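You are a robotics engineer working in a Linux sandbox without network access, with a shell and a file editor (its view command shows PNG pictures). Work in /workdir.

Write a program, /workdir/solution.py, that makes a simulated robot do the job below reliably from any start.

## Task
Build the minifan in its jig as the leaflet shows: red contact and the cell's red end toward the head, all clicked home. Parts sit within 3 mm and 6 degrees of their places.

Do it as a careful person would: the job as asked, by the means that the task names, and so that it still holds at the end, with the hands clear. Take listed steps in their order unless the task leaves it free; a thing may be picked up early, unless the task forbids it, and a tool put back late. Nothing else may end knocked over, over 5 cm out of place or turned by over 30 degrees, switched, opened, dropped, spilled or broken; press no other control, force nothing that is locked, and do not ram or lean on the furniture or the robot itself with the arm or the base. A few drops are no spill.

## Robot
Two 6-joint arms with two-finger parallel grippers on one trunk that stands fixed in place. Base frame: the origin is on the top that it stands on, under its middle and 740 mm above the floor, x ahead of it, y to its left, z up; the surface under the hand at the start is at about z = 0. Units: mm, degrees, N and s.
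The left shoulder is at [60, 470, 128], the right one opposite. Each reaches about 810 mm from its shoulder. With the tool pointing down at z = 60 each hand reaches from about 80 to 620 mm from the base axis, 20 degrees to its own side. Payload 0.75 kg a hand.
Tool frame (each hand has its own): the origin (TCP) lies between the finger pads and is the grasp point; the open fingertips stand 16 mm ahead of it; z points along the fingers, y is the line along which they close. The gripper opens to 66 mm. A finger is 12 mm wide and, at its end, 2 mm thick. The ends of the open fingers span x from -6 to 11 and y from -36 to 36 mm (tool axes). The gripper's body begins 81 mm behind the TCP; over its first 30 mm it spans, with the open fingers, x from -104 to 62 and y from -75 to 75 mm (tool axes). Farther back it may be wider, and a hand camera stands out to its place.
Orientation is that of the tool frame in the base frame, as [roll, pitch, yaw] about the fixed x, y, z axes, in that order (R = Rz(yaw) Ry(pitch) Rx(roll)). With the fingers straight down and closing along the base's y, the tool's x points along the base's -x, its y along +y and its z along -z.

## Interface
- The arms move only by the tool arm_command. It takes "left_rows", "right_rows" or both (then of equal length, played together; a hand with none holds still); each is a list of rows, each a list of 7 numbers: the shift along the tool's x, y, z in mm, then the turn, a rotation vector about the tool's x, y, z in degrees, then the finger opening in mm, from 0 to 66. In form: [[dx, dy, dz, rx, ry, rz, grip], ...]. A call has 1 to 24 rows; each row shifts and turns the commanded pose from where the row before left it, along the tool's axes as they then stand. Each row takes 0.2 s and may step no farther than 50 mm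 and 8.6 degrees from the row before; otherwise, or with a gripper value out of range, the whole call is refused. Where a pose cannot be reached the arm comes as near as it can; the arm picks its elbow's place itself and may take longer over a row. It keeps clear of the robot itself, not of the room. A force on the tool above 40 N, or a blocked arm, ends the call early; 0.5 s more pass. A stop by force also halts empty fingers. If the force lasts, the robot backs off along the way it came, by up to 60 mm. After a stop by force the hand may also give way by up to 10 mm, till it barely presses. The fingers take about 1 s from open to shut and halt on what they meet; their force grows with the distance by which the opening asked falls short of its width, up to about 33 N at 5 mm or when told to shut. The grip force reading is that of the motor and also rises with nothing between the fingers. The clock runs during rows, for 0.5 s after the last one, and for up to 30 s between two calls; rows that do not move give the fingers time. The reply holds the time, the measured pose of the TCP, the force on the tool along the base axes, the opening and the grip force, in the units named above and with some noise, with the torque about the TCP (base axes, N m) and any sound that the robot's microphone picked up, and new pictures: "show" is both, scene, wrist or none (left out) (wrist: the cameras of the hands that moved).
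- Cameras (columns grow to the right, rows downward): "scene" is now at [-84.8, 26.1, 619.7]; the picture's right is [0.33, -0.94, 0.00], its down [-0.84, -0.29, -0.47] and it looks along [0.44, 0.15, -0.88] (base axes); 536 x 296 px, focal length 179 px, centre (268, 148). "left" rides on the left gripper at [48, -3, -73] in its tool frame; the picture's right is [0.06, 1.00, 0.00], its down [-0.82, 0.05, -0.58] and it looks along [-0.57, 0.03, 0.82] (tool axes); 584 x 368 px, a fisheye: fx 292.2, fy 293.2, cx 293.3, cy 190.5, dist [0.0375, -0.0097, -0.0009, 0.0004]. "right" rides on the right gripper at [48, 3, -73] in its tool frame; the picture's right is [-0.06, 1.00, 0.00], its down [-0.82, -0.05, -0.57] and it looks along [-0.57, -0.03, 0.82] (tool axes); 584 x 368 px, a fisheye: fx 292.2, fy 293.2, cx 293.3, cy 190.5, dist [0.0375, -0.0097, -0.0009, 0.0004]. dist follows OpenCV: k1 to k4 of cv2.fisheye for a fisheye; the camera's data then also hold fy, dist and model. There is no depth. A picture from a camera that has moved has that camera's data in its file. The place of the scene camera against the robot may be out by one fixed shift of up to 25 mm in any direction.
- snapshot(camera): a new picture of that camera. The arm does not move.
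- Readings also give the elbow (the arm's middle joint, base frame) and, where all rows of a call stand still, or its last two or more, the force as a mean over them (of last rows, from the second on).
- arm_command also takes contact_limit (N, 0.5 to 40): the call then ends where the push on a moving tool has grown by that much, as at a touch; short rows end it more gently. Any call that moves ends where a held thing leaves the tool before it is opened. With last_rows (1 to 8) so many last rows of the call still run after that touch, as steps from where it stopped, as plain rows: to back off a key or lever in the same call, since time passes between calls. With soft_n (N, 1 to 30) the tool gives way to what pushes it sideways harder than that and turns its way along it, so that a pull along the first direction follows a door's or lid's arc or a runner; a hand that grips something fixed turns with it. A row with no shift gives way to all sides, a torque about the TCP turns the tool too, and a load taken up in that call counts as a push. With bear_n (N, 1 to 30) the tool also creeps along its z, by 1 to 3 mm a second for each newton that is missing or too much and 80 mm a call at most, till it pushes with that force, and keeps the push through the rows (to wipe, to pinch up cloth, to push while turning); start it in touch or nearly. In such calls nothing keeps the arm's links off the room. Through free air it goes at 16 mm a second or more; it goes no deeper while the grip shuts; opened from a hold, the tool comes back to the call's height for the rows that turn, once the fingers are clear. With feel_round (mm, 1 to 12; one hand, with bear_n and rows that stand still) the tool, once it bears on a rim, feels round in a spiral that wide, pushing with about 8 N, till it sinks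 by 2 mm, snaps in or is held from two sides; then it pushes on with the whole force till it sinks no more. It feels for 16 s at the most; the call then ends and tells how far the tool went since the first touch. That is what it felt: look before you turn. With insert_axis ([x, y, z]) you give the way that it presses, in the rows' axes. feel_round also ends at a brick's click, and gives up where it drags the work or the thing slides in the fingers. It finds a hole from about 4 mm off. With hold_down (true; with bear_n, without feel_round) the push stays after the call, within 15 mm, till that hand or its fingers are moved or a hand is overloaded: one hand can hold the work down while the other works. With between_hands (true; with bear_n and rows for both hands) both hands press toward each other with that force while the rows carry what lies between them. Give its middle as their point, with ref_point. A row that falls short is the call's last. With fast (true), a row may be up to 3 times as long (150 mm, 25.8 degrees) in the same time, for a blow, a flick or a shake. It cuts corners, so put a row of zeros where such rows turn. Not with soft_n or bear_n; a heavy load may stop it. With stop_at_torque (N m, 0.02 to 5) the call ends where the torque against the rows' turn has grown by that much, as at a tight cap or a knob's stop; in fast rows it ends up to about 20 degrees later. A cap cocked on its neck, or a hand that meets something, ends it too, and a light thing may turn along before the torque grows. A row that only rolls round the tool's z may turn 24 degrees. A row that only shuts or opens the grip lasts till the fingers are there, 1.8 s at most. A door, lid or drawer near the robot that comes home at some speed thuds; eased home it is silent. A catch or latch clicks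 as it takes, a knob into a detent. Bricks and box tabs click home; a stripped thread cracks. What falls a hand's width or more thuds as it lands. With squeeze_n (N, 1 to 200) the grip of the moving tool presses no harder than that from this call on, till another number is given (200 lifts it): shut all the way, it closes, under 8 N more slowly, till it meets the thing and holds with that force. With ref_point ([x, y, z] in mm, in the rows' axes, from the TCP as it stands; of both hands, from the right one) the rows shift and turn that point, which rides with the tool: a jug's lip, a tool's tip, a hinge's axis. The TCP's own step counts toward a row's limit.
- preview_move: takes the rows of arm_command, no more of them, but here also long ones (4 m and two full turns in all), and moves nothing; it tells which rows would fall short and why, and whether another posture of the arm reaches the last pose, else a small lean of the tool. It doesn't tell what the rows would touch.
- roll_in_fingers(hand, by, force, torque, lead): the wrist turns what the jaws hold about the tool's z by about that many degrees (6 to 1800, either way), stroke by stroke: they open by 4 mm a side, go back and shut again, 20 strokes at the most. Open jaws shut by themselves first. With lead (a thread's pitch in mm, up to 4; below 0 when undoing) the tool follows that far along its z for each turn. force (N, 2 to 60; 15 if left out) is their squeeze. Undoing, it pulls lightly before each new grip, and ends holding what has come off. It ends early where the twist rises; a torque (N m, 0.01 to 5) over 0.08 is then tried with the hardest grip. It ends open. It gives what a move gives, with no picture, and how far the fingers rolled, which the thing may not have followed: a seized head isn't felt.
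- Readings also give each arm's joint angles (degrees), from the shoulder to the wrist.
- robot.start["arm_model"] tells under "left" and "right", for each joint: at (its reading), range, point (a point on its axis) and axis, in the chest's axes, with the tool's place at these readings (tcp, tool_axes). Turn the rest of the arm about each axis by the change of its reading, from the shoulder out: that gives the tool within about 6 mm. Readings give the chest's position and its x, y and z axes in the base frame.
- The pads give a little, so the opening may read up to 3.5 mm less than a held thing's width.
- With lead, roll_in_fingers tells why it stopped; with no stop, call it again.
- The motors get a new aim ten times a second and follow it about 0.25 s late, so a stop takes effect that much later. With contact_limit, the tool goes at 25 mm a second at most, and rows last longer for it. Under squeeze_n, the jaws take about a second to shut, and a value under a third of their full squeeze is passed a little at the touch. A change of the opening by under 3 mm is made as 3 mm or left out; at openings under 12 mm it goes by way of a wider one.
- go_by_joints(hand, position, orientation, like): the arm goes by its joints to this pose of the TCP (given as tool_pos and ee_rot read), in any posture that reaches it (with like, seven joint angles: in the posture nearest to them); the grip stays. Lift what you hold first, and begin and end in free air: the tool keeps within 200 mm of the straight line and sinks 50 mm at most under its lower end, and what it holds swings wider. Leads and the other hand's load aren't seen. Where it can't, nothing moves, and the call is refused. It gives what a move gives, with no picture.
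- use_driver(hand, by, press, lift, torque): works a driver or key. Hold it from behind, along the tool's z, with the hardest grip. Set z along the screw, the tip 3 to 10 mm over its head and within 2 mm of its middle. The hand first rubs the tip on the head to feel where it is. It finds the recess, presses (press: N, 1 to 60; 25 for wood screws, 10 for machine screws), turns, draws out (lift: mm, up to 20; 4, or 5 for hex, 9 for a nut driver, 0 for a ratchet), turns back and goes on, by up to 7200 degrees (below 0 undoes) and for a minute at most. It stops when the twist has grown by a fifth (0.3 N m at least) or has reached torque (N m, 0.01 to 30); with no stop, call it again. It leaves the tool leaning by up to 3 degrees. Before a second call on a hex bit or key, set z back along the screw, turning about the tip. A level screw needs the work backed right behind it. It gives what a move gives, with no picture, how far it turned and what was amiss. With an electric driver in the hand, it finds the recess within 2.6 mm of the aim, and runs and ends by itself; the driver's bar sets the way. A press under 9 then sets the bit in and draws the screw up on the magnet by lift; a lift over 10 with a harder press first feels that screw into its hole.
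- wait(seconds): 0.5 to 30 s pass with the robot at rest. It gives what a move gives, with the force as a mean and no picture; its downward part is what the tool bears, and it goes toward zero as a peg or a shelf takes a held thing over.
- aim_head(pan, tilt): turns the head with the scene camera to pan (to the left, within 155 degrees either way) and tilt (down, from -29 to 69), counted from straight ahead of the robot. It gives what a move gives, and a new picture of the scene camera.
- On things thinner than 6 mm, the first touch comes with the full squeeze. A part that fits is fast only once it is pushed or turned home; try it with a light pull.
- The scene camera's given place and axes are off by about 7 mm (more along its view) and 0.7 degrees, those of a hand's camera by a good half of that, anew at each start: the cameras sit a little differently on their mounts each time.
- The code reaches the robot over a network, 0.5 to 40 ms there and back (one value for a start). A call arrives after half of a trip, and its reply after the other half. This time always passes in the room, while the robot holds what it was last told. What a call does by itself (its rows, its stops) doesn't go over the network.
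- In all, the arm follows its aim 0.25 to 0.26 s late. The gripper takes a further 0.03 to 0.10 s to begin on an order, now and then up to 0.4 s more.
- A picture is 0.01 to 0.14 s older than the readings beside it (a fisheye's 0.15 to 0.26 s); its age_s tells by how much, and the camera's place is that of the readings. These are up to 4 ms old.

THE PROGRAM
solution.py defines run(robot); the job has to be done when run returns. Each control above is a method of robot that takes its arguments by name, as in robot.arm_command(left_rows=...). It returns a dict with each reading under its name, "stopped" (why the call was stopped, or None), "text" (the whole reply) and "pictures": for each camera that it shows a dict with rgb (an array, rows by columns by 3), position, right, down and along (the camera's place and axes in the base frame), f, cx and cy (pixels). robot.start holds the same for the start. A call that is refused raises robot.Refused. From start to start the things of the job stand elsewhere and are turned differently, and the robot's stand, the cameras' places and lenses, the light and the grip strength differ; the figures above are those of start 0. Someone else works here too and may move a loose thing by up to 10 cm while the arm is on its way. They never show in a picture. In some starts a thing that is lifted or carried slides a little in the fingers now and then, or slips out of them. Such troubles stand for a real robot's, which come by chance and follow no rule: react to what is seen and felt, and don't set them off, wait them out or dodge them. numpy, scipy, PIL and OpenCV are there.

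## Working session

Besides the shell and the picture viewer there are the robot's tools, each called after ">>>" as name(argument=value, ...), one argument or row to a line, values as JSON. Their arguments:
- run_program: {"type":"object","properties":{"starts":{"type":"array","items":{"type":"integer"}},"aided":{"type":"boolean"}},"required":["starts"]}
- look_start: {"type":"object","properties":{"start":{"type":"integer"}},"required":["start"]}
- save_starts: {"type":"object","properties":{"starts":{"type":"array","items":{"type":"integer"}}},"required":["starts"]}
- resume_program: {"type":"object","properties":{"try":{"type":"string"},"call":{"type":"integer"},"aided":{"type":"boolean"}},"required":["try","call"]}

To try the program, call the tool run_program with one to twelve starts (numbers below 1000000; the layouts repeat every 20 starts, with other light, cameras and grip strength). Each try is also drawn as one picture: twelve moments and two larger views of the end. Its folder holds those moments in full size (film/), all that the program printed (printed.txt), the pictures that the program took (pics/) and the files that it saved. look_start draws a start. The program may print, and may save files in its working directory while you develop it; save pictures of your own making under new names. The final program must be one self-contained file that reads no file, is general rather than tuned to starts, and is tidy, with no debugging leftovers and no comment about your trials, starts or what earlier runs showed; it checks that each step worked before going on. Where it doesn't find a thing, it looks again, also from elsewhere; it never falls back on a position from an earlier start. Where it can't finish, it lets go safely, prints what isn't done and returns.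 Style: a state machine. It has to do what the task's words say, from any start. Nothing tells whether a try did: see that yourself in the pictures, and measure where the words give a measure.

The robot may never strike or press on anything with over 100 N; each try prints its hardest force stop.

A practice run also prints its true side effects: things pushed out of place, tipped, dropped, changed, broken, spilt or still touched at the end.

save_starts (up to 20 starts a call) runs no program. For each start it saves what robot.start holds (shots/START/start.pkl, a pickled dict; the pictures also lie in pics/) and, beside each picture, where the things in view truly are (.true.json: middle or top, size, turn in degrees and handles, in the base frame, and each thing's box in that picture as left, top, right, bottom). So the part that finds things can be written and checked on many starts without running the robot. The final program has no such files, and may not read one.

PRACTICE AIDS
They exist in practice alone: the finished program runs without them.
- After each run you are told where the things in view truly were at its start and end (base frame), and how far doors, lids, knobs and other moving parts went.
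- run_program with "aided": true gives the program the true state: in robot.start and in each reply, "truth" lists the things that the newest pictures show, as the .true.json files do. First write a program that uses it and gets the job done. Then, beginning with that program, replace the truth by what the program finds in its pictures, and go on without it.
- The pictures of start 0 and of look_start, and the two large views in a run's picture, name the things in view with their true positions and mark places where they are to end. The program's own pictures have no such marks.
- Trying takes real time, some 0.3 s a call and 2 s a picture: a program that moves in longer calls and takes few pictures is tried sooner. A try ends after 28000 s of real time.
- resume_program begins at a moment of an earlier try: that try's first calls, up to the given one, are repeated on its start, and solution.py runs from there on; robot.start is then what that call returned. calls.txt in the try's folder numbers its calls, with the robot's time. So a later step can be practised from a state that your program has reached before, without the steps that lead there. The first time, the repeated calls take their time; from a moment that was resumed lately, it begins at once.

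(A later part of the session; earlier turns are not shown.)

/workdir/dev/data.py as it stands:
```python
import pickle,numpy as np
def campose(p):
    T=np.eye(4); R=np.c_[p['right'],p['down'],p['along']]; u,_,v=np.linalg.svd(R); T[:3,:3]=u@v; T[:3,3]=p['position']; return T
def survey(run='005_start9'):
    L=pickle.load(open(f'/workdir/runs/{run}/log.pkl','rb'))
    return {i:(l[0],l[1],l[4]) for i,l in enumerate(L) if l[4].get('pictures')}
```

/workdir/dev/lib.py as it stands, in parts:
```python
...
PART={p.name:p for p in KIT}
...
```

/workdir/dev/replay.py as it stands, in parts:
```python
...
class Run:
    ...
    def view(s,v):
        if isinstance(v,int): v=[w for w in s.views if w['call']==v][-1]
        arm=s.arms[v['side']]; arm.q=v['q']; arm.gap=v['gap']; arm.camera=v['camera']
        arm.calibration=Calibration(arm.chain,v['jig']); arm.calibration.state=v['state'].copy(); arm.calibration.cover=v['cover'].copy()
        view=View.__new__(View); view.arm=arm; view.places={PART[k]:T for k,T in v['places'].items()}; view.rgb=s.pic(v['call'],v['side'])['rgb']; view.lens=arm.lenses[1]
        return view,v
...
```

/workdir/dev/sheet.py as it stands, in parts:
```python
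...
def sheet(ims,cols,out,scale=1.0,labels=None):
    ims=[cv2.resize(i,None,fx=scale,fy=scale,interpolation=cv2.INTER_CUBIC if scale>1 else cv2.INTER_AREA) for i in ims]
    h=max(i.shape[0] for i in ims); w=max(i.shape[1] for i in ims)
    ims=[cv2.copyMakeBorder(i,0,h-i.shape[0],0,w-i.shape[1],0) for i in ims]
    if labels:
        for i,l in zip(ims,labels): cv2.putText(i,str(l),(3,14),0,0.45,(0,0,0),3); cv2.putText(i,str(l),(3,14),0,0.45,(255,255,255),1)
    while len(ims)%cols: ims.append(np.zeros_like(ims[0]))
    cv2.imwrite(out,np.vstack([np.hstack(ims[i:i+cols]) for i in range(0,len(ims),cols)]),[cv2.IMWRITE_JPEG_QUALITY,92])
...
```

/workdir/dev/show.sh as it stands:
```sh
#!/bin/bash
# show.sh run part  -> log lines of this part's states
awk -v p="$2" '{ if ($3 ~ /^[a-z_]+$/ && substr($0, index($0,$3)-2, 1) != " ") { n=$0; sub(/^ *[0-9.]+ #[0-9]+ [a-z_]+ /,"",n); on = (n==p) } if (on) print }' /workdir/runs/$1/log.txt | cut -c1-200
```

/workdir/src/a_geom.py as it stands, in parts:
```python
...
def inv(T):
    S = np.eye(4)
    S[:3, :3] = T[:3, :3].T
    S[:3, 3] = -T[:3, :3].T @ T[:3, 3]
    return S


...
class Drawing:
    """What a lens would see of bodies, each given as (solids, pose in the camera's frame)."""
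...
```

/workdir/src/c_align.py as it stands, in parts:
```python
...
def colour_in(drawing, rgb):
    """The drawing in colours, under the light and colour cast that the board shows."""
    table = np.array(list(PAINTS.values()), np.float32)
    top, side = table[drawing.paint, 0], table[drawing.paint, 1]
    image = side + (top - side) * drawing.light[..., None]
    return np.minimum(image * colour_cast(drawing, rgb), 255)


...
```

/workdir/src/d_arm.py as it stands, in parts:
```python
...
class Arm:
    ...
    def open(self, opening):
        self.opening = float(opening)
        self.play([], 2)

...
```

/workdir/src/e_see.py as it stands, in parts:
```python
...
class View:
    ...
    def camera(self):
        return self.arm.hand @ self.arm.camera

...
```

```bash
cd /workdir; for r in 9 4 1 13 6 3; do echo "== $r"; grep -E "(black|red) contact" runs/014_start$r/log.txt | grep -E "see jig|STOPPED|verify|release" | sed -E 's/see jig [0-9.\/]+ dhand \[[^]]*\]//; s/ d \[[^]]*\]//' | cut -c1-170 | head -34; done
```

```text
== 9
 427.0 #362     red contact 1.00/57 at [-116.96 -124.88    0.      0.      0.     -0.37] TRUE [-117 -125] z0 yaw0 tilt0
 430.4 #365     red contact 0.87/66 at [-117.28 -125.24    0.01    0.     -0.     -0.1 ] TRUE [-117 -125] z0 yaw0 tilt0
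 433.0 #368     red contact 0.82/75 at [-117.26 -124.98    0.01   -0.     -0.     -0.06] TRUE [-117 -125] z0 yaw0 tilt0
 442.2 #379 STOPPED the fingers missed the red contact
 476.1 #393     red contact 0.67/37 at [-110.2  -128.73    0.     -0.      0.     -7.8 ] TRUE [-112 -129] z1 yaw-13 tilt37
 478.8 #395     red contact 0.69/58 at [-110.84 -130.83    0.      0.      0.    -10.33] TRUE [-112 -129] z1 yaw-13 tilt37
 480.8 #397     red contact 0.75/68 at [-111.13 -130.85    0.      0.      0.01   -9.28] TRUE [-112 -129] z1 yaw-13 tilt37
 485.9 #403 STOPPED the fingers missed the red contact
 520.6 #417     red contact 0.93/50 at [-117.79 -124.77    0.     -0.      0.     -0.1 ] TRUE [-117 -126] z0 yaw0 tilt0
 524.1 #420     red contact 0.84/66 at [-117.86 -125.7     0.     -0.      0.     -0.39] TRUE [-117 -126] z0 yaw0 tilt0
 526.8 #423     red contact 0.71/65 at [-117.76 -125.74    0.01   -0.      0.      0.07] TRUE [-117 -126] z0 yaw0 tilt0
 537.0 #433     red contact 0.99/92 at [-91.44   3.32  24.18  -0.15   0.4    0.31] TRUE [-91   3] z25 yaw0 tilt0
 540.5 #437     red contact 1.00/86 at [-90.29   0.54  15.35   0.07   0.04   0.16] TRUE [-90   0] z16 yaw0 tilt0
 551.4 #451 release red contact
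 553.7 #453 verify red contact
 554.5 #454     red contact 1.00/67 at [-90.21  -0.24   2.82   0.05   1.56   0.63] TRUE [-89  -1] z3 yaw0 tilt0
 575.3 #460     black contact 0.88/50 at [-117.76 -204.74   -0.      0.     -0.     -0.6 ] TRUE [-117 -205] z0 yaw0 tilt0
 578.8 #463     black contact 0.69/66 at [-117.43 -204.72   -0.     -0.      0.     -0.68] TRUE [-117 -205] z0 yaw0 tilt0
 580.7 #465     black contact 0.70/74 at [-117.56 -204.67   -0.     -0.      0.     -0.46] TRUE [-117 -205] z0 yaw0 tilt0
 589.2 #473     black contact 0.30/36 at [-162.63   -0.31   19.86   -0.95    0.03    0.54] TRUE [-162   -1] z21 yaw1 tilt1
 597.8 #484     black contact 0.57/67 at [-158.8     0.54   13.97   -0.56    0.3    -0.21] TRUE [-158    0] z14 yaw0 tilt5
 608.8 #498 STOPPED the black contact does not go in
 612.5 #502     black contact 0.82/65 at [-160.98    3.2    27.5     0.11    0.11    0.21] TRUE [-160    3] z28 yaw1 tilt10
 617.5 #508     black contact 0.96/74 at [-159.61   -0.71   14.7    -0.19    0.06    0.23] TRUE [-158   -1] z15 yaw0 tilt10
 625.5 #518 STOPPED the black contact does not go in
 629.1 #522     black contact 0.89/67 at [-160.82   -0.52   28.14    0.21    0.1    -0.21] TRUE [-159   -1] z28 yaw0 tilt10
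 631.7 #525     black contact 0.96/79 at [-159.35   -0.74   16.24    0.09    0.32    0.14] TRUE [-158   -1] z16 yaw0 tilt10
 642.4 #538 STOPPED the black contact does not go in
 646.2 #542     black contact 0.90/70 at [-160.11   -2.97   16.39   -0.55    0.27    0.28] TRUE [-158   -3] z16 yaw1 tilt10
 648.8 #545     black contact 0.96/76 at [-159.07   -0.66   16.41    0.28   -0.08    0.18] TRUE [-157   -1] z16 yaw0 tilt10
 659.9 #559 STOPPED the black contact does not go in
 663.5 #563     black contact 0.88/65 at [-162.53   -0.1    26.9     0.19    0.16    0.13] TRUE [-161   -1] z27 yaw0 tilt10
 666.1 #566     black contact 0.96/79 at [-159.59   -0.76   14.34   -0.2    -0.04    0.1 ] TRUE [-158   -1] z14 yaw0 tilt10
 672.6 #574 STOPPED the black contact does not go in
== 4
 392.0 #352     red contact 0.89/47 at [-117.85 -124.4     0.      0.     -0.     -0.18] TRUE [-117 -125] z0 yaw0 tilt0
 395.6 #355     red contact 0.74/81 at [-117.29 -125.4     0.01    0.     -0.      0.37] TRUE [-117 -125] z0 yaw0 tilt0
 397.5 #357     red contact 0.79/95 at [-117.   -125.55    0.01    0.     -0.     -0.75] TRUE [-117 -125] z0 yaw0 tilt0
 407.2 #367     red contact 0.80/99 at [-89.32   2.65  25.33   0.48  -0.14   0.51] TRUE [-89   3] z26 yaw1 tilt1
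 409.0 #369     red contact 0.77/95 at [-89.18   0.6   16.33  -0.17  -0.22   0.55] TRUE [-89   1] z17 yaw1 tilt0
 427.6 #393 release red contact
 430.3 #395 verify red contact
 431.0 #396     red contact 0.97/90 at [-91.2    0.08   2.95   0.11   3.52   0.13] TRUE [-89   0] z3 yaw0 tilt0
 435.6 #399     black contact 0.86/49 at [-117.72 -205.06   -0.     -0.     -0.     -0.  ] TRUE [-117 -205] z0 yaw0 tilt0
 438.6 #401     black contact 0.71/68 at [-117.67 -205.24   -0.     -0.      0.     -0.37] TRUE [-117 -205] z0 yaw0 tilt0
 440.5 #403     black contact 0.69/74 at [-117.51 -205.25   -0.01   -0.      0.     -0.3 ] TRUE [-117 -205] z0 yaw0 tilt0
 448.7 #410     black contact 0.25/31 at [-158.65    0.84   24.37   -0.17   -0.21    0.  ] TRUE [-158    1] z25 yaw1 tilt0
 454.7 #417     black contact 0.95/83 at [-158.75    0.28   15.     -0.81    0.12   -0.19] TRUE [-157    1] z16 yaw0 tilt11
 461.0 #425 STOPPED the black contact does not go in
 464.6 #429     black contact 0.88/70 at [-160.24    2.04   26.98    0.32   -0.11    0.03] TRUE [-158    2] z28 yaw0 tilt11
 467.9 #433     black contact 0.94/80 at [-159.42    0.38   15.95    0.11    0.21    0.02] TRUE [-158    1] z17 yaw0 tilt11
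 474.2 #441 STOPPED the black contact does not go in
 477.9 #445     black contact 0.95/80 at [-158.47    1.29   25.67    0.24   -0.06   -0.05] TRUE [-157    1] z27 yaw0 tilt11
 480.4 #448     black contact 0.96/78 at [-159.7     0.27   16.32    0.03    0.04    0.14] TRUE [-158    0] z18 yaw0 tilt11
 486.9 #456 STOPPED the black contact does not go in
 490.5 #460     black contact 0.95/76 at [-159.49    0.56   23.39    0.17    0.07   -0.1 ] TRUE [-158    0] z25 yaw0 tilt11
 492.3 #462     black contact 0.95/77 at [-159.5    -0.35   15.95   -0.07    0.02   -0.22] TRUE [-158   -1] z17 yaw0 tilt11
 500.3 #472 STOPPED the black contact does not go in
 503.9 #476     black contact 0.89/71 at [-161.15    1.51   25.6     0.29    0.16    0.38] TRUE [-159    1] z27 yaw0 tilt11
 506.7 #479     black contact 0.93/74 at [-160.02    0.35   15.25    0.     -0.06    0.23] TRUE [-158    0] z17 yaw0 tilt11
 516.1 #491 STOPPED the black contact does not go in
 519.7 #495     black contact 0.95/75 at [-159.96    0.46   24.06    0.04   -0.04    0.12] TRUE [-158    0] z25 yaw0 tilt11
 522.2 #498     black contact 0.94/75 at [-159.57    0.51   16.3    -0.02   -0.01    0.15] TRUE [-158    0] z18 yaw0 tilt11
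 533.1 #512 STOPPED the black contact does not go in
 536.8 #516     black contact 0.91/68 at [-160.81    0.38   24.26   -0.04    0.01    0.18] TRUE [-159    1] z26 yaw0 tilt11
 539.4 #519     black contact 0.95/77 at [-159.38   -0.23   15.29    0.04    0.23    0.06] TRUE [-157    0] z17 yaw0 tilt11
 553.2 #537 STOPPED the black contact does not go in
 556.8 #541     black contact 0.93/75 at [-159.79    2.5    26.11    0.2     0.08    0.11] TRUE [-158    2] z27 yaw0 tilt11
 559.4 #544     black contact 0.94/77 at [-159.31    0.6    16.03    0.02    0.07   -0.37] TRUE [-157    1] z17 yaw0 tilt11
== 1
 395.2 #358     red contact 1.00/53 at [-116.62 -125.16    0.      0.      0.     -0.68] TRUE [-117 -125] z0 yaw0 tilt0
 398.0 #360     red contact 0.70/74 at [-116.63 -125.86    0.01   -0.     -0.     -0.74] TRUE [-117 -125] z0 yaw0 tilt0
 399.8 #362     red contact 0.68/83 at [-116.51 -125.95    0.01   -0.     -0.      0.03] TRUE [-117 -125] z0 yaw0 tilt0
 410.1 #373     red contact 0.92/100 at [-90.34  -0.46  24.83  -0.5   -0.12   0.24] TRUE [-91   0] z26 yaw-1 tilt0
 412.7 #376     red contact 0.94/102 at [-89.03   0.38  15.97  -0.2    0.06   0.01] TRUE [-89   1] z17 yaw-1 tilt0
 431.4 #401 release red contact
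 433.6 #403 verify red contact
 434.4 #404     red contact 1.00/69 at [-90.45   0.16   2.8   -0.12   1.46  -0.44] TRUE [-90   1] z3 yaw-1 tilt0
 454.2 #410     black contact 1.00/54 at [-116.87 -205.27   -0.      0.     -0.     -0.61] TRUE [-117 -205] z0 yaw0 tilt0
 457.6 #413     black contact 1.00/79 at [-116.9  -205.71   -0.      0.      0.     -0.19] TRUE [-117 -205] z0 yaw0 tilt0
 459.5 #415     black contact 0.82/81 at [-116.78 -205.46   -0.01    0.      0.     -0.42] TRUE [-117 -205] z0 yaw0 tilt0
 469.2 #425     black contact 0.53/56 at [-160.05    1.49   21.11   -0.46    0.05    0.26] TRUE [-160    2] z21 yaw1 tilt1
 475.6 #433     black contact 0.76/68 at [-159.66    0.11   16.24   -0.44    0.05   -0.11] TRUE [-159    1] z16 yaw1 tilt2
 487.1 #448 STOPPED the black contact does not go in
 490.7 #452     black contact 1.00/75 at [-159.24   -0.99   24.71   -0.05   -0.28    0.17] TRUE [-159    0] z25 yaw0 tilt5
 493.2 #455     black contact 1.00/68 at [-159.83   -0.65   16.18   -0.06   -0.08   -0.07] TRUE [-159    0] z16 yaw0 tilt5
 498.7 #462 STOPPED the black contact does not go in
 503.0 #467     black contact 1.00/65 at [-159.71   -0.88   24.32   -0.02    0.23   -0.07] TRUE [-159    0] z25 yaw0 tilt5
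 504.7 #469     black contact 1.00/67 at [-159.79   -0.28   16.55   -0.04    0.21    0.01] TRUE [-159    0] z17 yaw0 tilt5
 511.3 #477 STOPPED the black contact does not go in
 514.8 #481     black contact 1.00/67 at [-159.87   -0.48   23.83    0.04   -0.28   -0.03] TRUE [-159    0] z24 yaw0 tilt5
 517.3 #484     black contact 1.00/71 at [-158.83   -0.19   15.14    0.21    0.12    0.04] TRUE [-158    0] z16 yaw0 tilt5
 529.4 #500 STOPPED the black contact does not go in
 533.0 #504     black contact 1.00/71 at [-159.42    0.99   25.73    0.16    0.03   -0.18] TRUE [-159    1] z26 yaw0 tilt5
 535.5 #507     black contact 0.99/72 at [-159.51    0.61   15.64   -0.16    0.      0.05] TRUE [-159    1] z16 yaw0 tilt5
 545.6 #520 release black contact
 547.8 #522 verify black contact
 548.6 #523     black contact 0.99/70 at [-159.06   -0.21    3.03    0.1     0.11    0.85] TRUE [-159    0] z3 yaw0 tilt0
== 13
 458.1 #420     red contact 1.00/55 at [-116.29 -125.27    0.      0.      0.     -0.71] TRUE [-117 -125] z0 yaw0 tilt0
 461.0 #422     red contact 0.98/85 at [-116.28 -125.53    0.01   -0.      0.     -0.5 ] TRUE [-117 -125] z0 yaw0 tilt0
 462.9 #424     red contact 0.72/94 at [-116.33 -125.98    0.01   -0.      0.      0.57] TRUE [-117 -125] z0 yaw0 tilt0
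 473.8 #435     red contact 0.98/109 at [-89.01   0.52  26.07  -0.4    0.12   0.39] TRUE [-89   1] z27 yaw0 tilt0
 476.5 #438     red contact 1.00/105 at [-90.14   0.66  15.23  -0.06   0.2    0.05] TRUE [-90   1] z16 yaw-1 tilt0
 484.5 #448 STOPPED the red contact does not go in
 488.9 #453     red contact 0.98/103 at [-90.08   0.16  22.55  -0.27   0.16  -0.03] TRUE [-90   1] z23 yaw-1 tilt1
 490.8 #455     red contact 1.00/111 at [-89.83   0.39  13.91  -0.06   0.3    0.01] TRUE [-90   1] z15 yaw-1 tilt0
 500.9 #468 release red contact
 503.1 #470 verify red contact
 503.9 #471     red contact 1.00/73 at [-90.55   0.18   3.12  -0.2    1.57  -0.92] TRUE [-90   1] z3 yaw-1 tilt0
 524.2 #477     black contact 1.00/55 at [-116.72 -205.38   -0.      0.      0.     -0.47] TRUE [-117 -205] z0 yaw0 tilt0
 527.7 #480     black contact 0.80/74 at [-116.93 -205.59   -0.     -0.      0.      0.04] TRUE [-117 -205] z0 yaw0 tilt0
 529.6 #482     black contact 0.80/78 at [-116.79 -205.49   -0.01   -0.      0.      0.34] TRUE [-117 -205] z0 yaw0 tilt0
 540.9 #493     black contact 0.26/30 at [-159.9    -0.06   20.78   -0.65   -0.03    0.1 ] TRUE [-160    1] z21 yaw0 tilt2
 548.6 #503     black contact 0.88/67 at [-159.46    0.21   14.24   -0.4     0.13   -0.16] TRUE [-158    1] z15 yaw0 tilt10
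 555.6 #512 STOPPED the black contact does not go in
 560.2 #517     black contact 0.84/67 at [-159.44    1.58   25.86    0.05    0.14   -0.18] TRUE [-158    2] z27 yaw-1 tilt10
 564.2 #522     black contact 0.92/72 at [-158.54   -0.36   15.05   -0.15    0.1    -0.09] TRUE [-157    0] z17 yaw0 tilt10
 574.8 #535 STOPPED the black contact does not go in
 579.1 #540     black contact 0.92/71 at [-158.85    2.67   27.36    0.12   -0.11   -0.12] TRUE [-158    3] z29 yaw0 tilt10
 581.7 #543     black contact 0.88/71 at [-159.59    0.26   15.39   -0.74    0.25   -0.7 ] TRUE [-158    0] z17 yaw-1 tilt10
 587.3 #550 STOPPED the black contact does not go in
 591.6 #555     black contact 0.84/65 at [-161.7     2.61   24.82   -0.09    0.3     0.19] TRUE [-160    3] z27 yaw0 tilt10
 597.2 #562     black contact 0.90/74 at [-159.5     0.85   15.15   -0.22    0.05   -0.32] TRUE [-158    1] z17 yaw0 tilt10
 606.5 #574 STOPPED the black contact does not go in
 610.8 #579     black contact 0.87/65 at [-160.88   -0.02   25.48    0.27    0.15   -0.22] TRUE [-159    0] z27 yaw0 tilt10
 613.4 #582     black contact 0.85/68 at [-159.9     0.29   15.15   -0.02    0.07   -0.2 ] TRUE [-158    0] z17 yaw0 tilt10
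 627.0 #599 STOPPED the black contact does not go in
 630.6 #603     black contact 0.95/70 at [-159.31    1.32   22.75   -0.44    0.31    0.14] TRUE [-158    2] z25 yaw0 tilt10
 632.4 #605     black contact 0.92/73 at [-158.89   -0.03   15.28   -0.54    0.18   -0.42] TRUE [-157    0] z17 yaw0 tilt10
 641.0 #616 STOPPED the black contact does not go in
 644.6 #620     black contact 0.86/71 at [-159.89    2.09   24.02    0.08   -0.04    0.07] TRUE [-158    2] z26 yaw0 tilt11
 653.2 #631     black contact 0.92/72 at [-159.63   -0.83   16.1    -0.01    0.13   -0.07] TRUE [-158   -1] z18 yaw0 tilt11
== 6
 387.4 #341     red contact 1.00/50 at [-117.88 -124.88    0.     -0.     -0.     -0.28] TRUE [-117 -125] z0 yaw0 tilt0
 390.5 #343     red contact 0.81/76 at [-117.58 -125.77    0.      0.     -0.      0.42] TRUE [-117 -125] z0 yaw0 tilt0
 392.4 #345     red contact 0.70/81 at [-117.42 -126.08    0.01    0.     -0.     -0.07] TRUE [-117 -125] z0 yaw0 tilt0
 399.8 #352     red contact 0.80/86 at [-87.98  -1.2   22.63  -0.15  -0.12   0.03] TRUE [-87  -1] z23 yaw0 tilt1
 404.0 #357     red contact 0.68/72 at [-89.68  -0.12  14.76  -0.21   0.13  -0.12] TRUE [-89   0] z15 yaw0 tilt1
 421.6 #380 release red contact
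 423.9 #382 verify red contact
 424.6 #383     red contact 1.00/69 at [-91.36   0.18   2.29  -0.13   4.54   0.59] TRUE [-89   0] z3 yaw0 tilt0
 428.9 #386     black contact 1.00/50 at [-117.55 -205.28   -0.     -0.      0.     -0.47] TRUE [-117 -205] z0 yaw0 tilt0
 433.4 #390     black contact 0.76/69 at [-117.36 -205.06   -0.     -0.      0.      0.06] TRUE [-117 -205] z0 yaw0 tilt0
 435.2 #392     black contact 0.74/70 at [-117.33 -205.13   -0.01   -0.      0.     -0.49] TRUE [-117 -205] z0 yaw0 tilt0
 443.3 #399     black contact 0.24/26 at [-159.73    0.29   22.6    -0.46   -0.2     0.16] TRUE [-159    0] z23 yaw1 tilt1
 450.4 #408     black contact 0.39/41 at [-159.08    0.51   15.4    -0.24   -0.17    0.08] TRUE [-158    1] z16 yaw0 tilt3
 459.1 #419 STOPPED the black contact does not go in
 462.7 #423     black contact 0.83/63 at [-160.05   -0.59   26.11    0.28    0.01   -0.35] TRUE [-158   -1] z27 yaw0 tilt6
 465.2 #426     black contact 0.81/65 at [-160.28   -0.07   15.59    0.09    0.12    0.3 ] TRUE [-158    0] z17 yaw0 tilt6
 473.3 #436 STOPPED the black contact does not go in
 477.1 #440     black contact 0.89/65 at [-159.41    1.1    26.35   -0.01   -0.02    0.12] TRUE [-158    1] z28 yaw0 tilt6
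 478.9 #442     black contact 0.88/69 at [-159.73    0.45   15.95    0.05    0.08    0.16] TRUE [-158    1] z17 yaw0 tilt6
 485.3 #450 STOPPED the black contact does not go in
 488.9 #454     black contact 0.97/72 at [-158.19    1.34   25.67    0.04    0.2     0.16] TRUE [-157    2] z27 yaw0 tilt6
 490.8 #456     black contact 0.96/71 at [-158.88   -0.34   15.95   -0.01    0.21   -0.19] TRUE [-157    0] z17 yaw0 tilt6
 497.9 #465 STOPPED the black contact does not go in
 501.5 #469     black contact 0.90/62 at [-160.24    0.95   24.84    0.13    0.04    0.09] TRUE [-158    1] z26 yaw0 tilt7
 503.3 #471     black contact 0.89/65 at [-160.29    0.14   14.16   -0.08    0.35    0.08] TRUE [-158    1] z16 yaw0 tilt6
 510.4 #480 STOPPED the black contact does not go in
 514.7 #485     black contact 0.84/63 at [-159.64    2.34   25.08    0.14   -0.14   -0.14] TRUE [-158    3] z27 yaw0 tilt7
 517.2 #488     black contact 0.91/64 at [-159.78    0.43   16.26   -0.45    0.18   -0.04] TRUE [-158    1] z18 yaw0 tilt7
 527.6 #501 STOPPED the black contact does not go in
 531.2 #505     black contact 0.86/63 at [-159.4     2.9    22.66    0.24    0.1    -0.05] TRUE [-158    3] z24 yaw0 tilt7
 533.0 #507     black contact 0.92/68 at [-159.34    0.41   16.49   -0.28    0.12   -0.07] TRUE [-158    1] z18 yaw0 tilt7
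 539.4 #515 STOPPED the black contact does not go in
 543.0 #519     black contact 0.88/60 at [-161.4     1.69   27.      0.31   -0.05    0.19] TRUE [-160    2] z29 yaw0 tilt7
 545.6 #522     black contact 0.91/63 at [-159.64   -0.75   15.37   -0.38    0.17   -0.07] TRUE [-158    0] z17 yaw0 tilt7
== 3
 444.9 #377     red contact 0.93/52 at [-116.74 -124.94    0.      0.      0.     -1.55] TRUE [-117 -125] z0 yaw0 tilt0
 449.3 #381     red contact 0.80/82 at [-116.65 -125.39    0.01    0.     -0.     -0.39] TRUE [-117 -125] z0 yaw0 tilt0
 451.9 #384     red contact 0.75/91 at [-116.47 -125.7     0.01   -0.     -0.     -0.2 ] TRUE [-117 -125] z0 yaw0 tilt0
 460.7 #393     red contact 0.80/92 at [-91.34   0.44  24.26  -0.66   0.14   0.1 ] TRUE [-92   1] z25 yaw0 tilt0
 465.5 #399     red contact 0.74/90 at [-89.38   0.15  15.47  -0.28  -0.25   0.17] TRUE [-90   0] z16 yaw0 tilt0
 475.2 #412 release red contact
 477.5 #414 verify red contact
 478.2 #415     red contact 1.00/76 at [-91.17  -0.09   2.94   0.04   4.26   0.29] TRUE [-90   0] z3 yaw0 tilt0
 498.5 #421     black contact 1.00/55 at [-116.53 -205.15   -0.     -0.     -0.     -1.42] TRUE [-117 -205] z0 yaw0 tilt0
 502.3 #424     black contact 0.94/84 at [-117.22 -205.36   -0.01   -0.      0.     -0.8 ] TRUE [-117 -205] z0 yaw0 tilt0
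 504.9 #427     black contact 0.76/102 at [-117.06 -205.21   -0.01    0.      0.01   -0.25] TRUE [-117 -205] z0 yaw0 tilt0
 514.4 #436     black contact 0.60/74 at [-160.57   -0.34   19.68   -0.26    0.26    0.07] TRUE [-161    0] z20 yaw0 tilt0
 518.3 #441     black contact 0.96/88 at [-158.93   -0.44   11.71   -1.1     0.19   -0.11] TRUE [-159    0] z12 yaw0 tilt5
 531.8 #459 release black contact
 534.0 #461 verify black contact
 534.7 #462     black contact 0.98/83 at [-159.2    -0.22    3.37    0.13    0.16   -0.21] TRUE [-160   -1] z3 yaw0 tilt0
```

```bash
cd /workdir/dev; cat lib.py sheet.py; cat > t12.py <<'EOF'
from replay import *
import sys
from sheet import sheet
ims=[];names=[]
for run,call in [('014_start9',473),('014_start4',410),('014_start6',399),('014_start9',433),('014_start4',367),('014_start6',352)]:
    R=Run(run); view,v=R.view(call)
    part=PART[v['part']]
    bodies=[(part.solids,inv(view.arm.camera)@v['place'])]+view.bodies(view.arm.hand,[p for p in view.places])
    d=Drawing(view.lens,bodies,view.camera[2,:3])
    m=colour_in(d,view.rgb.astype(np.float32)).astype(np.uint8)
    ys,xs=np.nonzero(d.body==0); cy,cx=int(ys.mean()),int(xs.mean())
    a=view.rgb[cy-35:cy+35,cx-60:cx+60,::-1]; b=m[cy-35:cy+35,cx-60:cx+60,::-1]
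    g=lambda i:(255*(i/255.)**0.6).astype(np.uint8)
    ims.append(cv2.resize(np.vstack([g(a),g(b)]),None,fx=4,fy=4,interpolation=cv2.INTER_CUBIC)); names.append(run+' '+str(call))
sheet(ims,3,'/workdir/pics/a.png',1,names)
EOF
export OMP_NUM_THREADS=1 OPENBLAS_NUM_THREADS=1; python3 t12.py
```

```text
import sys,time; sys.path.insert(0,'/workdir/dev')
import glob
for f in sorted(glob.glob('/workdir/src/[a-f]_*.py')): exec(compile(open(f).read(),f,'exec'))
from data import *; from sheet import sheet
np.set_printoptions(linewidth=200,suppress=True,precision=2)
def lenses(p): return {k:Lens(p,k) for k in (1,2)}
def overlay(fit,zoom=2,crop=None,gamma=1):
    rgb=(255*(fit.rgb/255.)**gamma).astype(np.uint8)
    im=cv2.resize(rgb[:,:,::-1],None,fx=zoom,fy=zoom,interpolation=cv2.INTER_CUBIC)
    px,n,res,w,model,seen=fit.debug; k=fit.rgb.shape[1]/model.shape[1]
    for p,l in zip(px,fit.likeness):
        q=np.rint((p+.5)*k*zoom-.5).astype(int); cv2.circle(im,tuple(map(int,q)),1 if zoom>2 else 0,(0,255,0) if l>0.6 else (0,0,255),-1)
    if crop: x0,y0,x1,y1=[int(c*zoom) for c in crop]; im=im[y0:y1,x0:x1]
    return im.copy()
def ortho(rgb,lens,T,xs,ys,z,res):
    X,Y=np.meshgrid(np.arange(xs[0],xs[1],1/res),np.arange(ys[1],ys[0],-1/res))
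    px=lens.project(apply(T,np.dstack([X,Y,0*X+z]))).astype(np.float32)
    return cv2.remap(rgb[:,:,::-1],px[...,0],px[...,1],cv2.INTER_CUBIC)
def grid(im,xs,ys,res,step=10):
    im=im.copy()
    for x in np.arange(np.ceil(xs[0]/step)*step,xs[1],step):
        u=int(round((x-xs[0])*res)); cv2.line(im,(u,0),(u,8),(255,255,255),1); cv2.putText(im,'%d'%x,(u+2,18),0,0.36,(255,255,255),1)
        for y in np.arange(np.ceil(ys[0]/step)*step,ys[1],step): cv2.circle(im,(u,int(round((ys[1]-y)*res))),1,(0,255,255),-1)
    for y in np.arange(np.ceil(ys[0]/step)*step,ys[1],step):
        cv2.putText(im,'%d'%y,(1,int((ys[1]-y)*res)+4),0,0.36,(255,255,255),1)
    return im

FITS=[]
_fi=Fit.__init__
def _init(self,*a,**k): _fi(self,*a,**k); FITS.append(self); del FITS[:-30]
Fit.__init__=_init
class Still:
    def __init__(s,start): s.start=start; s.reply=start
    def arm_command(s,**k): return s.reply
PART={p.name:p for p in KIT}
HOME=dict(zip(KIT,[(-87,120),(-97,200),(17.2,155.1),(6,290),(-112,285),(-172,120),(-177,200),(23,-120),(-117,-125),(-117,-205),(-2,-305),(-137,-295),(0,-212)]))
import sys,cv2,numpy as np,glob
def sheet(ims,cols,out,scale=1.0,labels=None):
    ims=[cv2.resize(i,None,fx=scale,fy=scale,interpolation=cv2.INTER_CUBIC if scale>1 else cv2.INTER_AREA) for i in ims]
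    h=max(i.shape[0] for i in ims); w=max(i.shape[1] for i in ims)
    ims=[cv2.copyMakeBorder(i,0,h-i.shape[0],0,w-i.shape[1],0) for i in ims]
    if labels:
        for i,l in zip(ims,labels): cv2.putText(i,str(l),(3,14),0,0.45,(0,0,0),3); cv2.putText(i,str(l),(3,14),0,0.45,(255,255,255),1)
    while len(ims)%cols: ims.append(np.zeros_like(ims[0]))
    cv2.imwrite(out,np.vstack([np.hstack(ims[i:i+cols]) for i in range(0,len(ims),cols)]),[cv2.IMWRITE_JPEG_QUALITY,92])
if __name__=='__main__':
    cols=int(sys.argv[1]); sc=float(sys.argv[2]); fs=sys.argv[3:]
    sheet([cv2.imread(f) for f in fs],cols,'/workdir/pics/a.png',sc,[f.split('/')[-1][:-4] for f in fs])
```

View /workdir/pics/a.png

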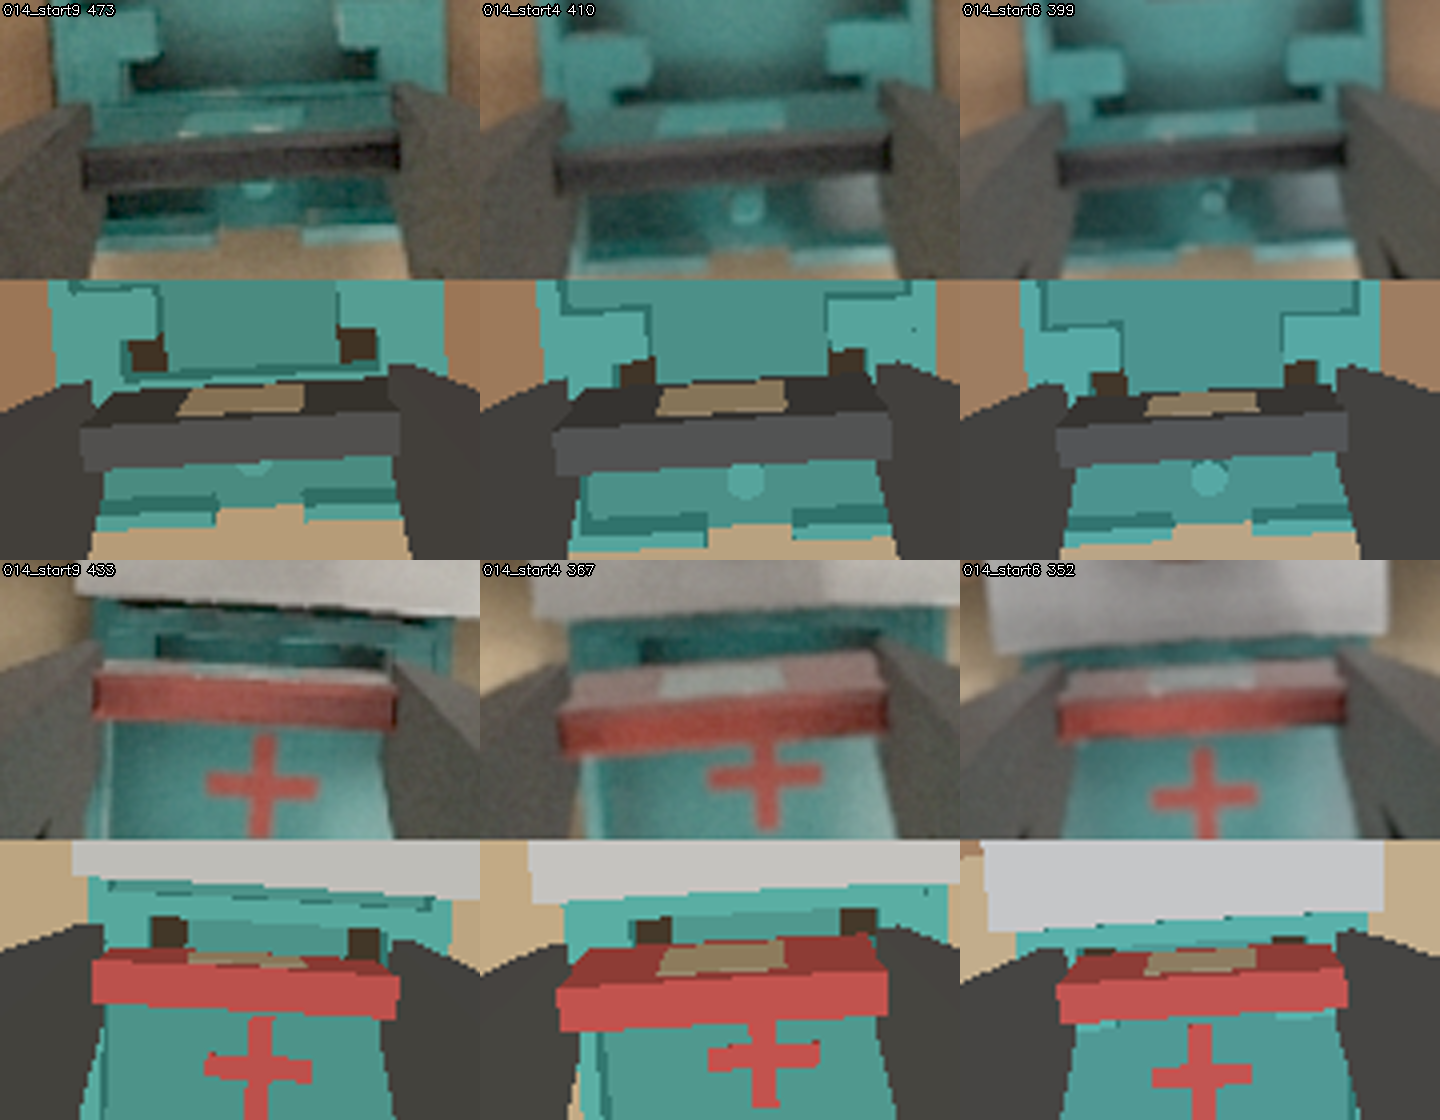

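```bash
cd /workdir; dev/show.sh 014_start9 "red contact" | head -60; python3 - <<'EOF'
import pickle,numpy as np
log,views,start=pickle.load(open('/workdir/runs/014_start9/log.pkl','rb'))
for i in list(range(367,381))+list(range(397,405)):
    n,k,r=log[i-1]
    print(i,np.round(k['left_rows'][-1],2).tolist(),r['left_tool_pos'],r['left_force'],r['left_finger_gap'],r['left_gripper_force'])
EOF
```

```text
 407.1 #356 find_part red contact
 407.1 #356 choose_grasp red contact
 408.4 #357    move right [-69.06  -2.66  60.  ] miss [-0.06  0.26 -4.5  -0.06  0.05 -0.09] q [  67.   53.   34.  -24.   82. -113.]
 417.5 #359    move right [-185.2  -455.    242.89] miss [ 1.01  1.26  0.38 -0.97  0.77 -0.25] q [ 24. -26. 106.   1.  99.  24.]
 417.5 #359 approach red contact
 426.2 #361    move left [-115.88 -124.89   76.  ] miss [ 1.18  4.64  7.18 -0.33  0.07  0.3 ] q [  70.   48.   40.  -19.   87. -104.]
 427.0 #362    see jig 0.79/881 dhand [ 0.09  0.12  0.    0.17 -0.08 -0.03] red contact 1.00/57 d [-1.08  0.07  0.    0.   -0.   -3.74] at [-116.96 -124.88    0.      0.      0.     -0.37] TRUE [-117 
 427.0 #362    search {'red contact': ([-117.0, -125.0], -1)}
 427.0 #362 pick red contact
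 428.9 #363    move left [-116.96 -124.96   24.9 ] miss [ 0.55 -1.25  3.62 -0.74 -0.27 -0.01] q [  69.   47.   52.  -19.   76. -105.]
 429.6 #364    settle True 1 [ 0.62 -1.43  3.66 -0.74 -0.27 -0.01] -> [-0.67  1.68 -0.52  0.01  0.05  0.05]
 430.4 #365    see jig 0.80/770 dhand [-0.    0.03  0.09  0.13 -0.07  0.03] red contact 0.87/66 d [-0.31 -0.29  0.   -0.   -0.    0.41] at [-117.28 -125.24    0.01    0.     -0.     -0.1 ] TRUE [-117 
 431.5 #366    move left [-117.28 -125.24   12.51] miss [ 1.12 -2.65  2.87 -0.25  0.06 -0.13] q [  70.   46.   55.  -20.   73. -103.]
 432.2 #367    settle True 1 [ 1.11 -2.73  2.86 -0.25  0.06 -0.13] -> [ 0.78 -1.54  2.53 -0.06  0.17  0.14]
 433.0 #368    see jig 0.78/692 dhand [ 0.08 -0.03  0.16  0.05 -0.08  0.08] red contact 0.82/75 d [ 0.02  0.26  0.01 -0.    0.    0.04] at [-117.26 -124.98    0.01   -0.     -0.     -0.06] TRUE [-117 
 440.9 #378    settle False 10 [ 0.62 -1.12  0.78 -0.02  0.26  0.14] -> [-0.47  2.12 -5.25  0.7   0.04 -0.1 ]
 442.2 #379 STOPPED the fingers missed the red contact
 442.2 #379 recover red contact
 443.6 #380 find_part red contact
 444.5 #381    move left [-118.74 -128.79   60.  ] miss [ 0.97 -0.74  1.34 -0.33 -0.03  0.19] q [  70.   45.   48.  -19.   80. -106.]
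 454.1 #383    move left [-133.25  200.    174.  ] miss [ 2.31  0.76 -5.88  0.85  0.48 -0.01] q [ 38.  -8. 101.   0.  86.  40.]
 454.9 #384    see jig 0.89/740 dhand [ 0.24  0.32  0.03  0.08  0.07 -0.15]
 454.9 #384    search {}
 456.4 #385    move left [-53.25 200.   174.  ] miss [ 0.45  1.68  3.17  0.2  -0.02 -0.25] q [31.  6. 87. -0. 88. 33.]
 457.1 #386    see jig 0.80/984 dhand [-0.15 -0.14  0.33  0.1   0.06 -0.16]
 457.1 #386    search {}
 459.5 #387    move left [-186.14  301.06  240.38] miss [ 1.7   1.83  1.19  0.7   0.42 -0.41] q [ 25. -26. 106.   0.  99.  26.]
 461.9 #388    move right [-133.25 -200.    174.  ] miss [-0.21 -0.2   3.71  0.36  0.02  0.14] q [51. 14. 76.  5. 92. 50.]
 462.6 #389    see jig 0.82/889 dhand [ 0.    0.08 -0.07 -0.02  0.02 -0.03]
 462.6 #389    search {'red contact': ([-109.5, -127.1], 3), 'black contact': ([-116.7, -204.8], 0), 'strap eye': ([-137.5, -294.9], -2), 'battery lid': ([-0.3, -212.6], 0)}
 462.6 #389 choose_grasp red contact
 466.6 #390    move right [-185.27 -454.76  242.81] miss [ 0.64  1.92 -2.27 -0.98  0.28 -0.18] q [ 24. -26. 105.   1. 100.  24.]
 466.6 #390 approach red contact
 475.3 #392    move left [-109.46 -127.12   76.  ] miss [-3.64  0.04  3.02 -0.95  0.18  0.02] q [  69.   50.   36.  -19.   89. -107.]
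 476.1 #393    see jig 0.74/927 dhand [-0.39  0.24  0.24  0.1  -0.01 -0.01] red contact 0.67/37 d [ -0.82  -1.58   0.     0.     0.   -10.46] at [-110.2  -128.73    0.     -0.      0.     -7.8 ] TRUE 
 476.1 #393    search {'red contact': ([-110.4, -130.1], -8)}
 476.1 #393 pick red contact
 478.1 #394    move left [-110.39 -130.08   24.9 ] miss [-0.97 -1.19  2.73 -0.54  0.19 -0.23] q [  69.   46.   53.  -19.   73. -112.]
 478.1 #394    settle True 0 [-1.02 -1.36  2.71 -0.54  0.19 -0.23] -> [-1.02 -1.36  2.71 -0.54  0.19 -0.23]
 478.8 #395    see jig 0.77/717 dhand [-0.12  0.24  0.04  0.13 -0.04 -0.01] red contact 0.69/58 d [-0.34 -0.81  0.   -0.    0.   -2.61] at [-110.84 -130.83    0.      0.      0.    -10.33] TRUE [-112 
 480.0 #396    move left [-110.84 -130.83   12.5 ] miss [-0.18 -0.6   0.86  0.03  0.08  0.01] q [  68.   46.   56.  -18.   69. -114.]
 480.0 #396    settle True 0 [-0.2  -0.59  0.85  0.03  0.08  0.01] -> [-0.2  -0.59  0.85  0.03  0.08  0.01]
 480.8 #397    see jig 0.75/613 dhand [ 0.02  0.    0.02  0.   -0.04 -0.06] red contact 0.75/68 d [-0.29 -0.07  0.    0.    0.    1.06] at [-111.13 -130.85    0.      0.      0.01   -9.28] TRUE [-112 
 484.8 #402    settle True 5 [-0.42 -0.61 -0.66  0.02  0.13  1.12] -> [-0.13  0.08  0.38  0.22 -0.03 -0.22]
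 485.9 #403 STOPPED the fingers missed the red contact
 485.9 #403 recover red contact
 487.5 #404 find_part red contact
 488.5 #405    move left [-110.63 -129.66   60.  ] miss [ 1.55 -1.1   5.66 -0.62 -0.04  0.15] q [  69.   44.   50.  -18.   77. -115.]
 498.8 #407    move left [-133.25  200.    174.  ] miss [ 3.17 -0.64 -2.35  0.83  0.45 -0.09] q [ 38.  -8. 102.   0.  86.  40.]
 499.6 #408    see jig 0.91/770 dhand [ 0.15  0.14 -0.02  0.02  0.01 -0.09]
 499.6 #408    search {}
 501.1 #409    move left [-53.25 200.   174.  ] miss [ 0.44 -0.6   3.44  0.2  -0.43 -0.26] q [30.  6. 87.  0. 88. 33.]
 501.8 #410    see jig 0.81/997 dhand [-0.15 -0.05  0.3   0.11  0.09 -0.09]
 501.8 #410    search {}
 504.1 #411    move left [-185.83  301.31  240.4 ] miss [-0.09  1.35 -1.64  0.4   0.64 -0.25] q [ 25. -25. 105.   0. 100.  25.]
 506.6 #412    move right [-133.25 -200.    174.  ] miss [ 4.98 -3.94  4.06  0.76 -0.06 -0.44] q [52. 14. 75.  5. 92. 50.]
 507.4 #413    see jig 0.84/836 dhand [ 0.02 -0.11  0.01  0.06  0.01 -0.01]
 507.4 #413    search {'red contact': ([-116.8, -124.4], 1), 'black contact': ([-116.4, -204.9], 0), 'strap eye': ([-137.4, -294.9], -2), 'battery lid': ([-0.2, -212.4], 0)}
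 507.4 #413 choose_grasp red contact
 511.1 #414    move right [-185.25 -454.87  242.84] miss [-0.22  0.1  -1.5  -0.76  0.12  0.13] q [ 24. -25. 105.   1. 100.  25.]
367 [4.37, 3.06, -3.79, -1.07, 0.14, -0.24, 39.6] [321.2, -47.0, 45.2] [-0.5, -0.7, 0.1] 40.0 0.0
368 [0.0, 0.0, 0.0, 0.0, 0.0, 0.0, 39.6] [321.3, -47.1, 45.3] [-0.9, 2.1, 0.5] 40.0 0.0
369 [0.12, 0.43, 0.61, -0.17, -0.1, -0.04, 39.6] [321.1, -48.0, 45.4] [-1.1, 0.1, 0.3] 40.0 0.0
370 [0.11, -1.17, -0.15, 0.38, -0.12, -0.02, 39.6] [321.3, -48.2, 45.0] [2.1, -6.4, 0.2] 40.0 0.1
371 [0.37, -0.03, -0.32, 0.01, -0.01, -0.01, 39.6] [322.5, -47.6, 44.9] [1.4, -4.0, -0.2] 40.0 0.0
372 [-2.28, 1.25, -1.28, -0.09, -0.03, 0.26, 39.6] [322.5, -47.6, 45.0] [1.1, -1.9, -1.0] 40.0 0.1
373 [-0.09, 0.17, -0.48, -0.02, -0.01, 0.02, 39.6] [321.7, -47.4, 45.1] [-1.7, 4.3, 0.0] 40.0 0.0
374 [0.19, 0.26, -0.34, -0.04, 0.01, 0.02, 39.6] [321.6, -47.1, 45.2] [-1.2, 4.3, -1.4] 40.0 0.1
375 [0.22, 0.4, -0.29, -0.04, 0.02, 0.02, 39.6] [321.8, -48.5, 47.6] [-2.6, 5.2, -0.7] 40.0 0.1
376 [2.11, -1.18, 1.3, 0.24, -0.05, -0.19, 39.6] [322.8, -48.6, 49.2] [0.0, -0.2, 0.8] 40.0 0.2
377 [-4.51, -2.68, 4.01, 0.86, -0.03, 0.21, 39.6] [322.1, -47.1, 47.1] [1.0, -4.1, 0.1] 40.0 0.1
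378 [1.72, 5.15, -3.51, -1.26, 0.12, -0.35, 39.6] [322.4, -50.2, 51.4] [-2.2, 8.3, -0.5] 40.0 0.0
379 [0.0, 0.0, 0.0, 0.0, 0.0, 0.0, 0.0] [320.9, -52.3, 54.3] [-0.1, 2.3, 1.5] 0.0 25.5
380 [0.0, 0.0, 0.0, 0.0, 0.0, 0.0, 20.0] [320.4, -51.8, 52.1] [-3.5, 6.8, 0.3] 20.0 0.0
397 [0.0, 0.0, 0.0, 0.0, 0.0, 0.0, 39.6] [329.1, -52.3, 46.7] [3.5, -8.5, -1.0] 40.0 0.1
398 [-5.12, 1.2, 9.28, 0.94, -0.16, -0.84, 39.6] [329.4, -52.9, 50.6] [-2.5, 7.9, -0.9] 40.0 0.0
399 [-4.07, -1.41, 5.15, 0.3, -0.55, 0.08, 39.6] [329.2, -53.8, 50.1] [0.2, -0.7, 2.4] 40.0 0.1
400 [-0.78, -0.37, 1.41, 0.15, -0.08, -0.0, 39.6] [328.9, -53.1, 48.7] [-0.1, -0.9, 2.2] 40.0 0.1
401 [-0.45, -0.09, 0.94, 0.07, -0.03, -0.04, 39.6] [329.0, -53.5, 47.0] [-0.1, -0.6, 1.3] 40.0 0.2
402 [2.11, 1.54, -3.26, -0.12, 0.15, -0.25, 39.6] [328.8, -53.1, 45.7] [-2.2, 7.3, 0.0] 40.0 0.2
403 [0.0, 0.0, 0.0, 0.0, 0.0, 0.0, 0.0] [329.1, -51.9, 46.4] [-3.2, 8.6, 0.0] 28.5 33.5
404 [0.0, 0.0, 0.0, 0.0, 0.0, 0.0, 37.5] [329.2, -51.9, 46.4] [0.0, 0.2, -0.2] 37.5 0.0
```

```bash
cd /workdir; grep -h "settle" runs/014_*/log.txt | awk '{print $4,$5}' | sort | uniq -c | sort -k2,2 -k3,3n; grep "settle False" runs/014_*/log.txt | grep -v "False 3 " | cut -c1-180
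```

```text
     24 False 10
    113 True 0
    121 True 1
     48 True 2
     30 True 3
     20 True 4
     26 True 5
     20 True 6
      8 True 7
     10 True 8
     11 True 9
runs/014_start1/log.txt:  49.1 #35    settle False 10 [-0.57 -0.76 -2.84 -0.58 -0.3   0.07] -> [-1.55  1.46 -1.46  0.27  0.1  -0.01]
runs/014_start1/log.txt: 420.4 #386    settle False 10 [-0.67 -0.38 -4.07  0.2  -0.06 -0.01] -> [-0.26 -0.17 -0.75  0.09  0.06 -0.01]
runs/014_start1/log.txt: 626.2 #592    settle False 10 [-0.4  -1.82 -1.49 -0.05  0.39 -0.12] -> [ 0.47 -0.38 -1.39 -0.25  0.13  0.26]
runs/014_start1/log.txt: 644.7 #612    settle False 10 [-0.09 -0.9  -4.26  0.08  0.02  0.03] -> [ 0.1  -0.12 -0.82 -0.07  0.14 -0.2 ]
runs/014_start13/log.txt: 330.6 #315    settle False 10 [ 0.79 -0.2  -2.39 -0.32 -0.15  0.14] -> [-0.82  0.29 -1.4   0.05  0.16  0.07]
runs/014_start13/log.txt: 652.4 #630    settle False 10 [ 0.44 -2.09 -8.62 -0.08  0.04 -0.07] -> [ 0.1   0.9  -0.65 -0.05 -0.04  0.08]
runs/014_start3/log.txt:  46.9 #34    settle False 10 [-0.1  -0.17 -2.59 -0.54  0.07  0.12] -> [ 0.81 -0.17  1.15  0.01 -0.08 -0.08]
runs/014_start3/log.txt: 371.9 #313    settle False 10 [ 0.1  -0.33 -1.1   0.19  0.1   0.02] -> [-0.79 -1.07  0.47 -0.09  0.01  0.09]
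runs/014_start3/log.txt: 388.6 #332    settle False 10 [ 0.03  0.24 -4.64 -0.16  0.14 -0.03] -> [-0.67 -0.66  0.17 -0.14  0.   -0.02]
runs/014_start3/log.txt: 604.5 #531    settle False 10 [-0.82  0.96 -2.96  0.53 -0.07  0.08] -> [ 0.58 -0.37  1.57  0.3  -0.14 -0.08]
runs/014_start3/log.txt: 647.1 #577    settle False 10 [ 0.68  0.53 -1.48  0.31  0.28  0.18] -> [ 0.2   1.39  1.58  0.45 -0.22  0.26]
runs/014_start4/log.txt: 234.7 #207    settle False 10 [-0.34 -0.26 -2.5  -0.24 -0.07  0.05] -> [ 0.14 -0.19  0.4  -0.03  0.06 -0.13]
runs/014_start4/log.txt: 375.4 #333    settle False 10 [ 0.15  1.28 -3.62  0.41  0.04 -0.3 ] -> [-0.84 -0.02  0.78  0.17  0.1  -0.16]
runs/014_start4/log.txt: 416.9 #379    settle False 10 [-0.52 -0.6  -4.43  0.17  0.22 -0.55] -> [ 0.03 -0.41 -2.95 -0.25  0.13  0.14]
runs/014_start6/log.txt: 144.9 #129    settle False 10 [-0.99  0.53 -3.5  -0.25 -0.34 -0.32] -> [-0.63 -0.35  0.79 -0.26 -0.02 -0.  ]
runs/014_start6/log.txt: 251.3 #216    settle False 10 [-0.25  0.19 -3.26 -0.32 -0.24 -0.34] -> [ 0.47 -0.25  0.9  -0.25 -0.02  0.14]
runs/014_start6/log.txt: 553.6 #532    settle False 10 [ 0.19  0.75 -3.47  0.38 -0.17  0.07] -> [ 0.16 -0.42  0.19 -0.13 -0.25  0.06]
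runs/014_start9/log.txt: 214.2 #177    settle False 10 [ 0.7   0.58 -2.85 -0.17 -0.11 -0.05] -> [ 0.    0.56 -0.32 -0.19 -0.18 -0.02]
runs/014_start9/log.txt: 252.0 #210    settle False 10 [ 1.6  -0.57  0.59  0.31 -0.15  0.13] -> [ 0.84 -0.69  1.14  0.04 -0.09 -0.43]
runs/014_start9/log.txt: 270.4 #229    settle False 10 [ 0.67  0.33 -2.08 -0.64 -0.36 -0.21] -> [ 0.26  0.05 -1.1   0.16  0.18  0.11]
runs/014_start9/log.txt: 440.9 #378    settle False 10 [ 0.62 -1.12  0.78 -0.02  0.26  0.14] -> [-0.47  2.12 -5.25  0.7   0.04 -0.1 ]
runs/014_start9/log.txt: 597.1 #483    settle False 10 [ 4.24  0.21 -5.39  1.05 -4.81 -0.81] -> [-0.78 -0.57  1.52  0.45 -0.08  0.04]
runs/014_start9/log.txt: 689.8 #595    settle False 10 [ 0.17  0.48 -3.23  0.13 -0.02 -0.12] -> [-0.31  0.73  1.2   0.34  0.02  0.09]
runs/014_start9/log.txt: 727.1 #641    settle False 10 [ 0.18 -0.09 -3.11  0.32 -0.1   0.02] -> [-0.32  0.49  1.67  0.34  0.04  0.1 ]
```

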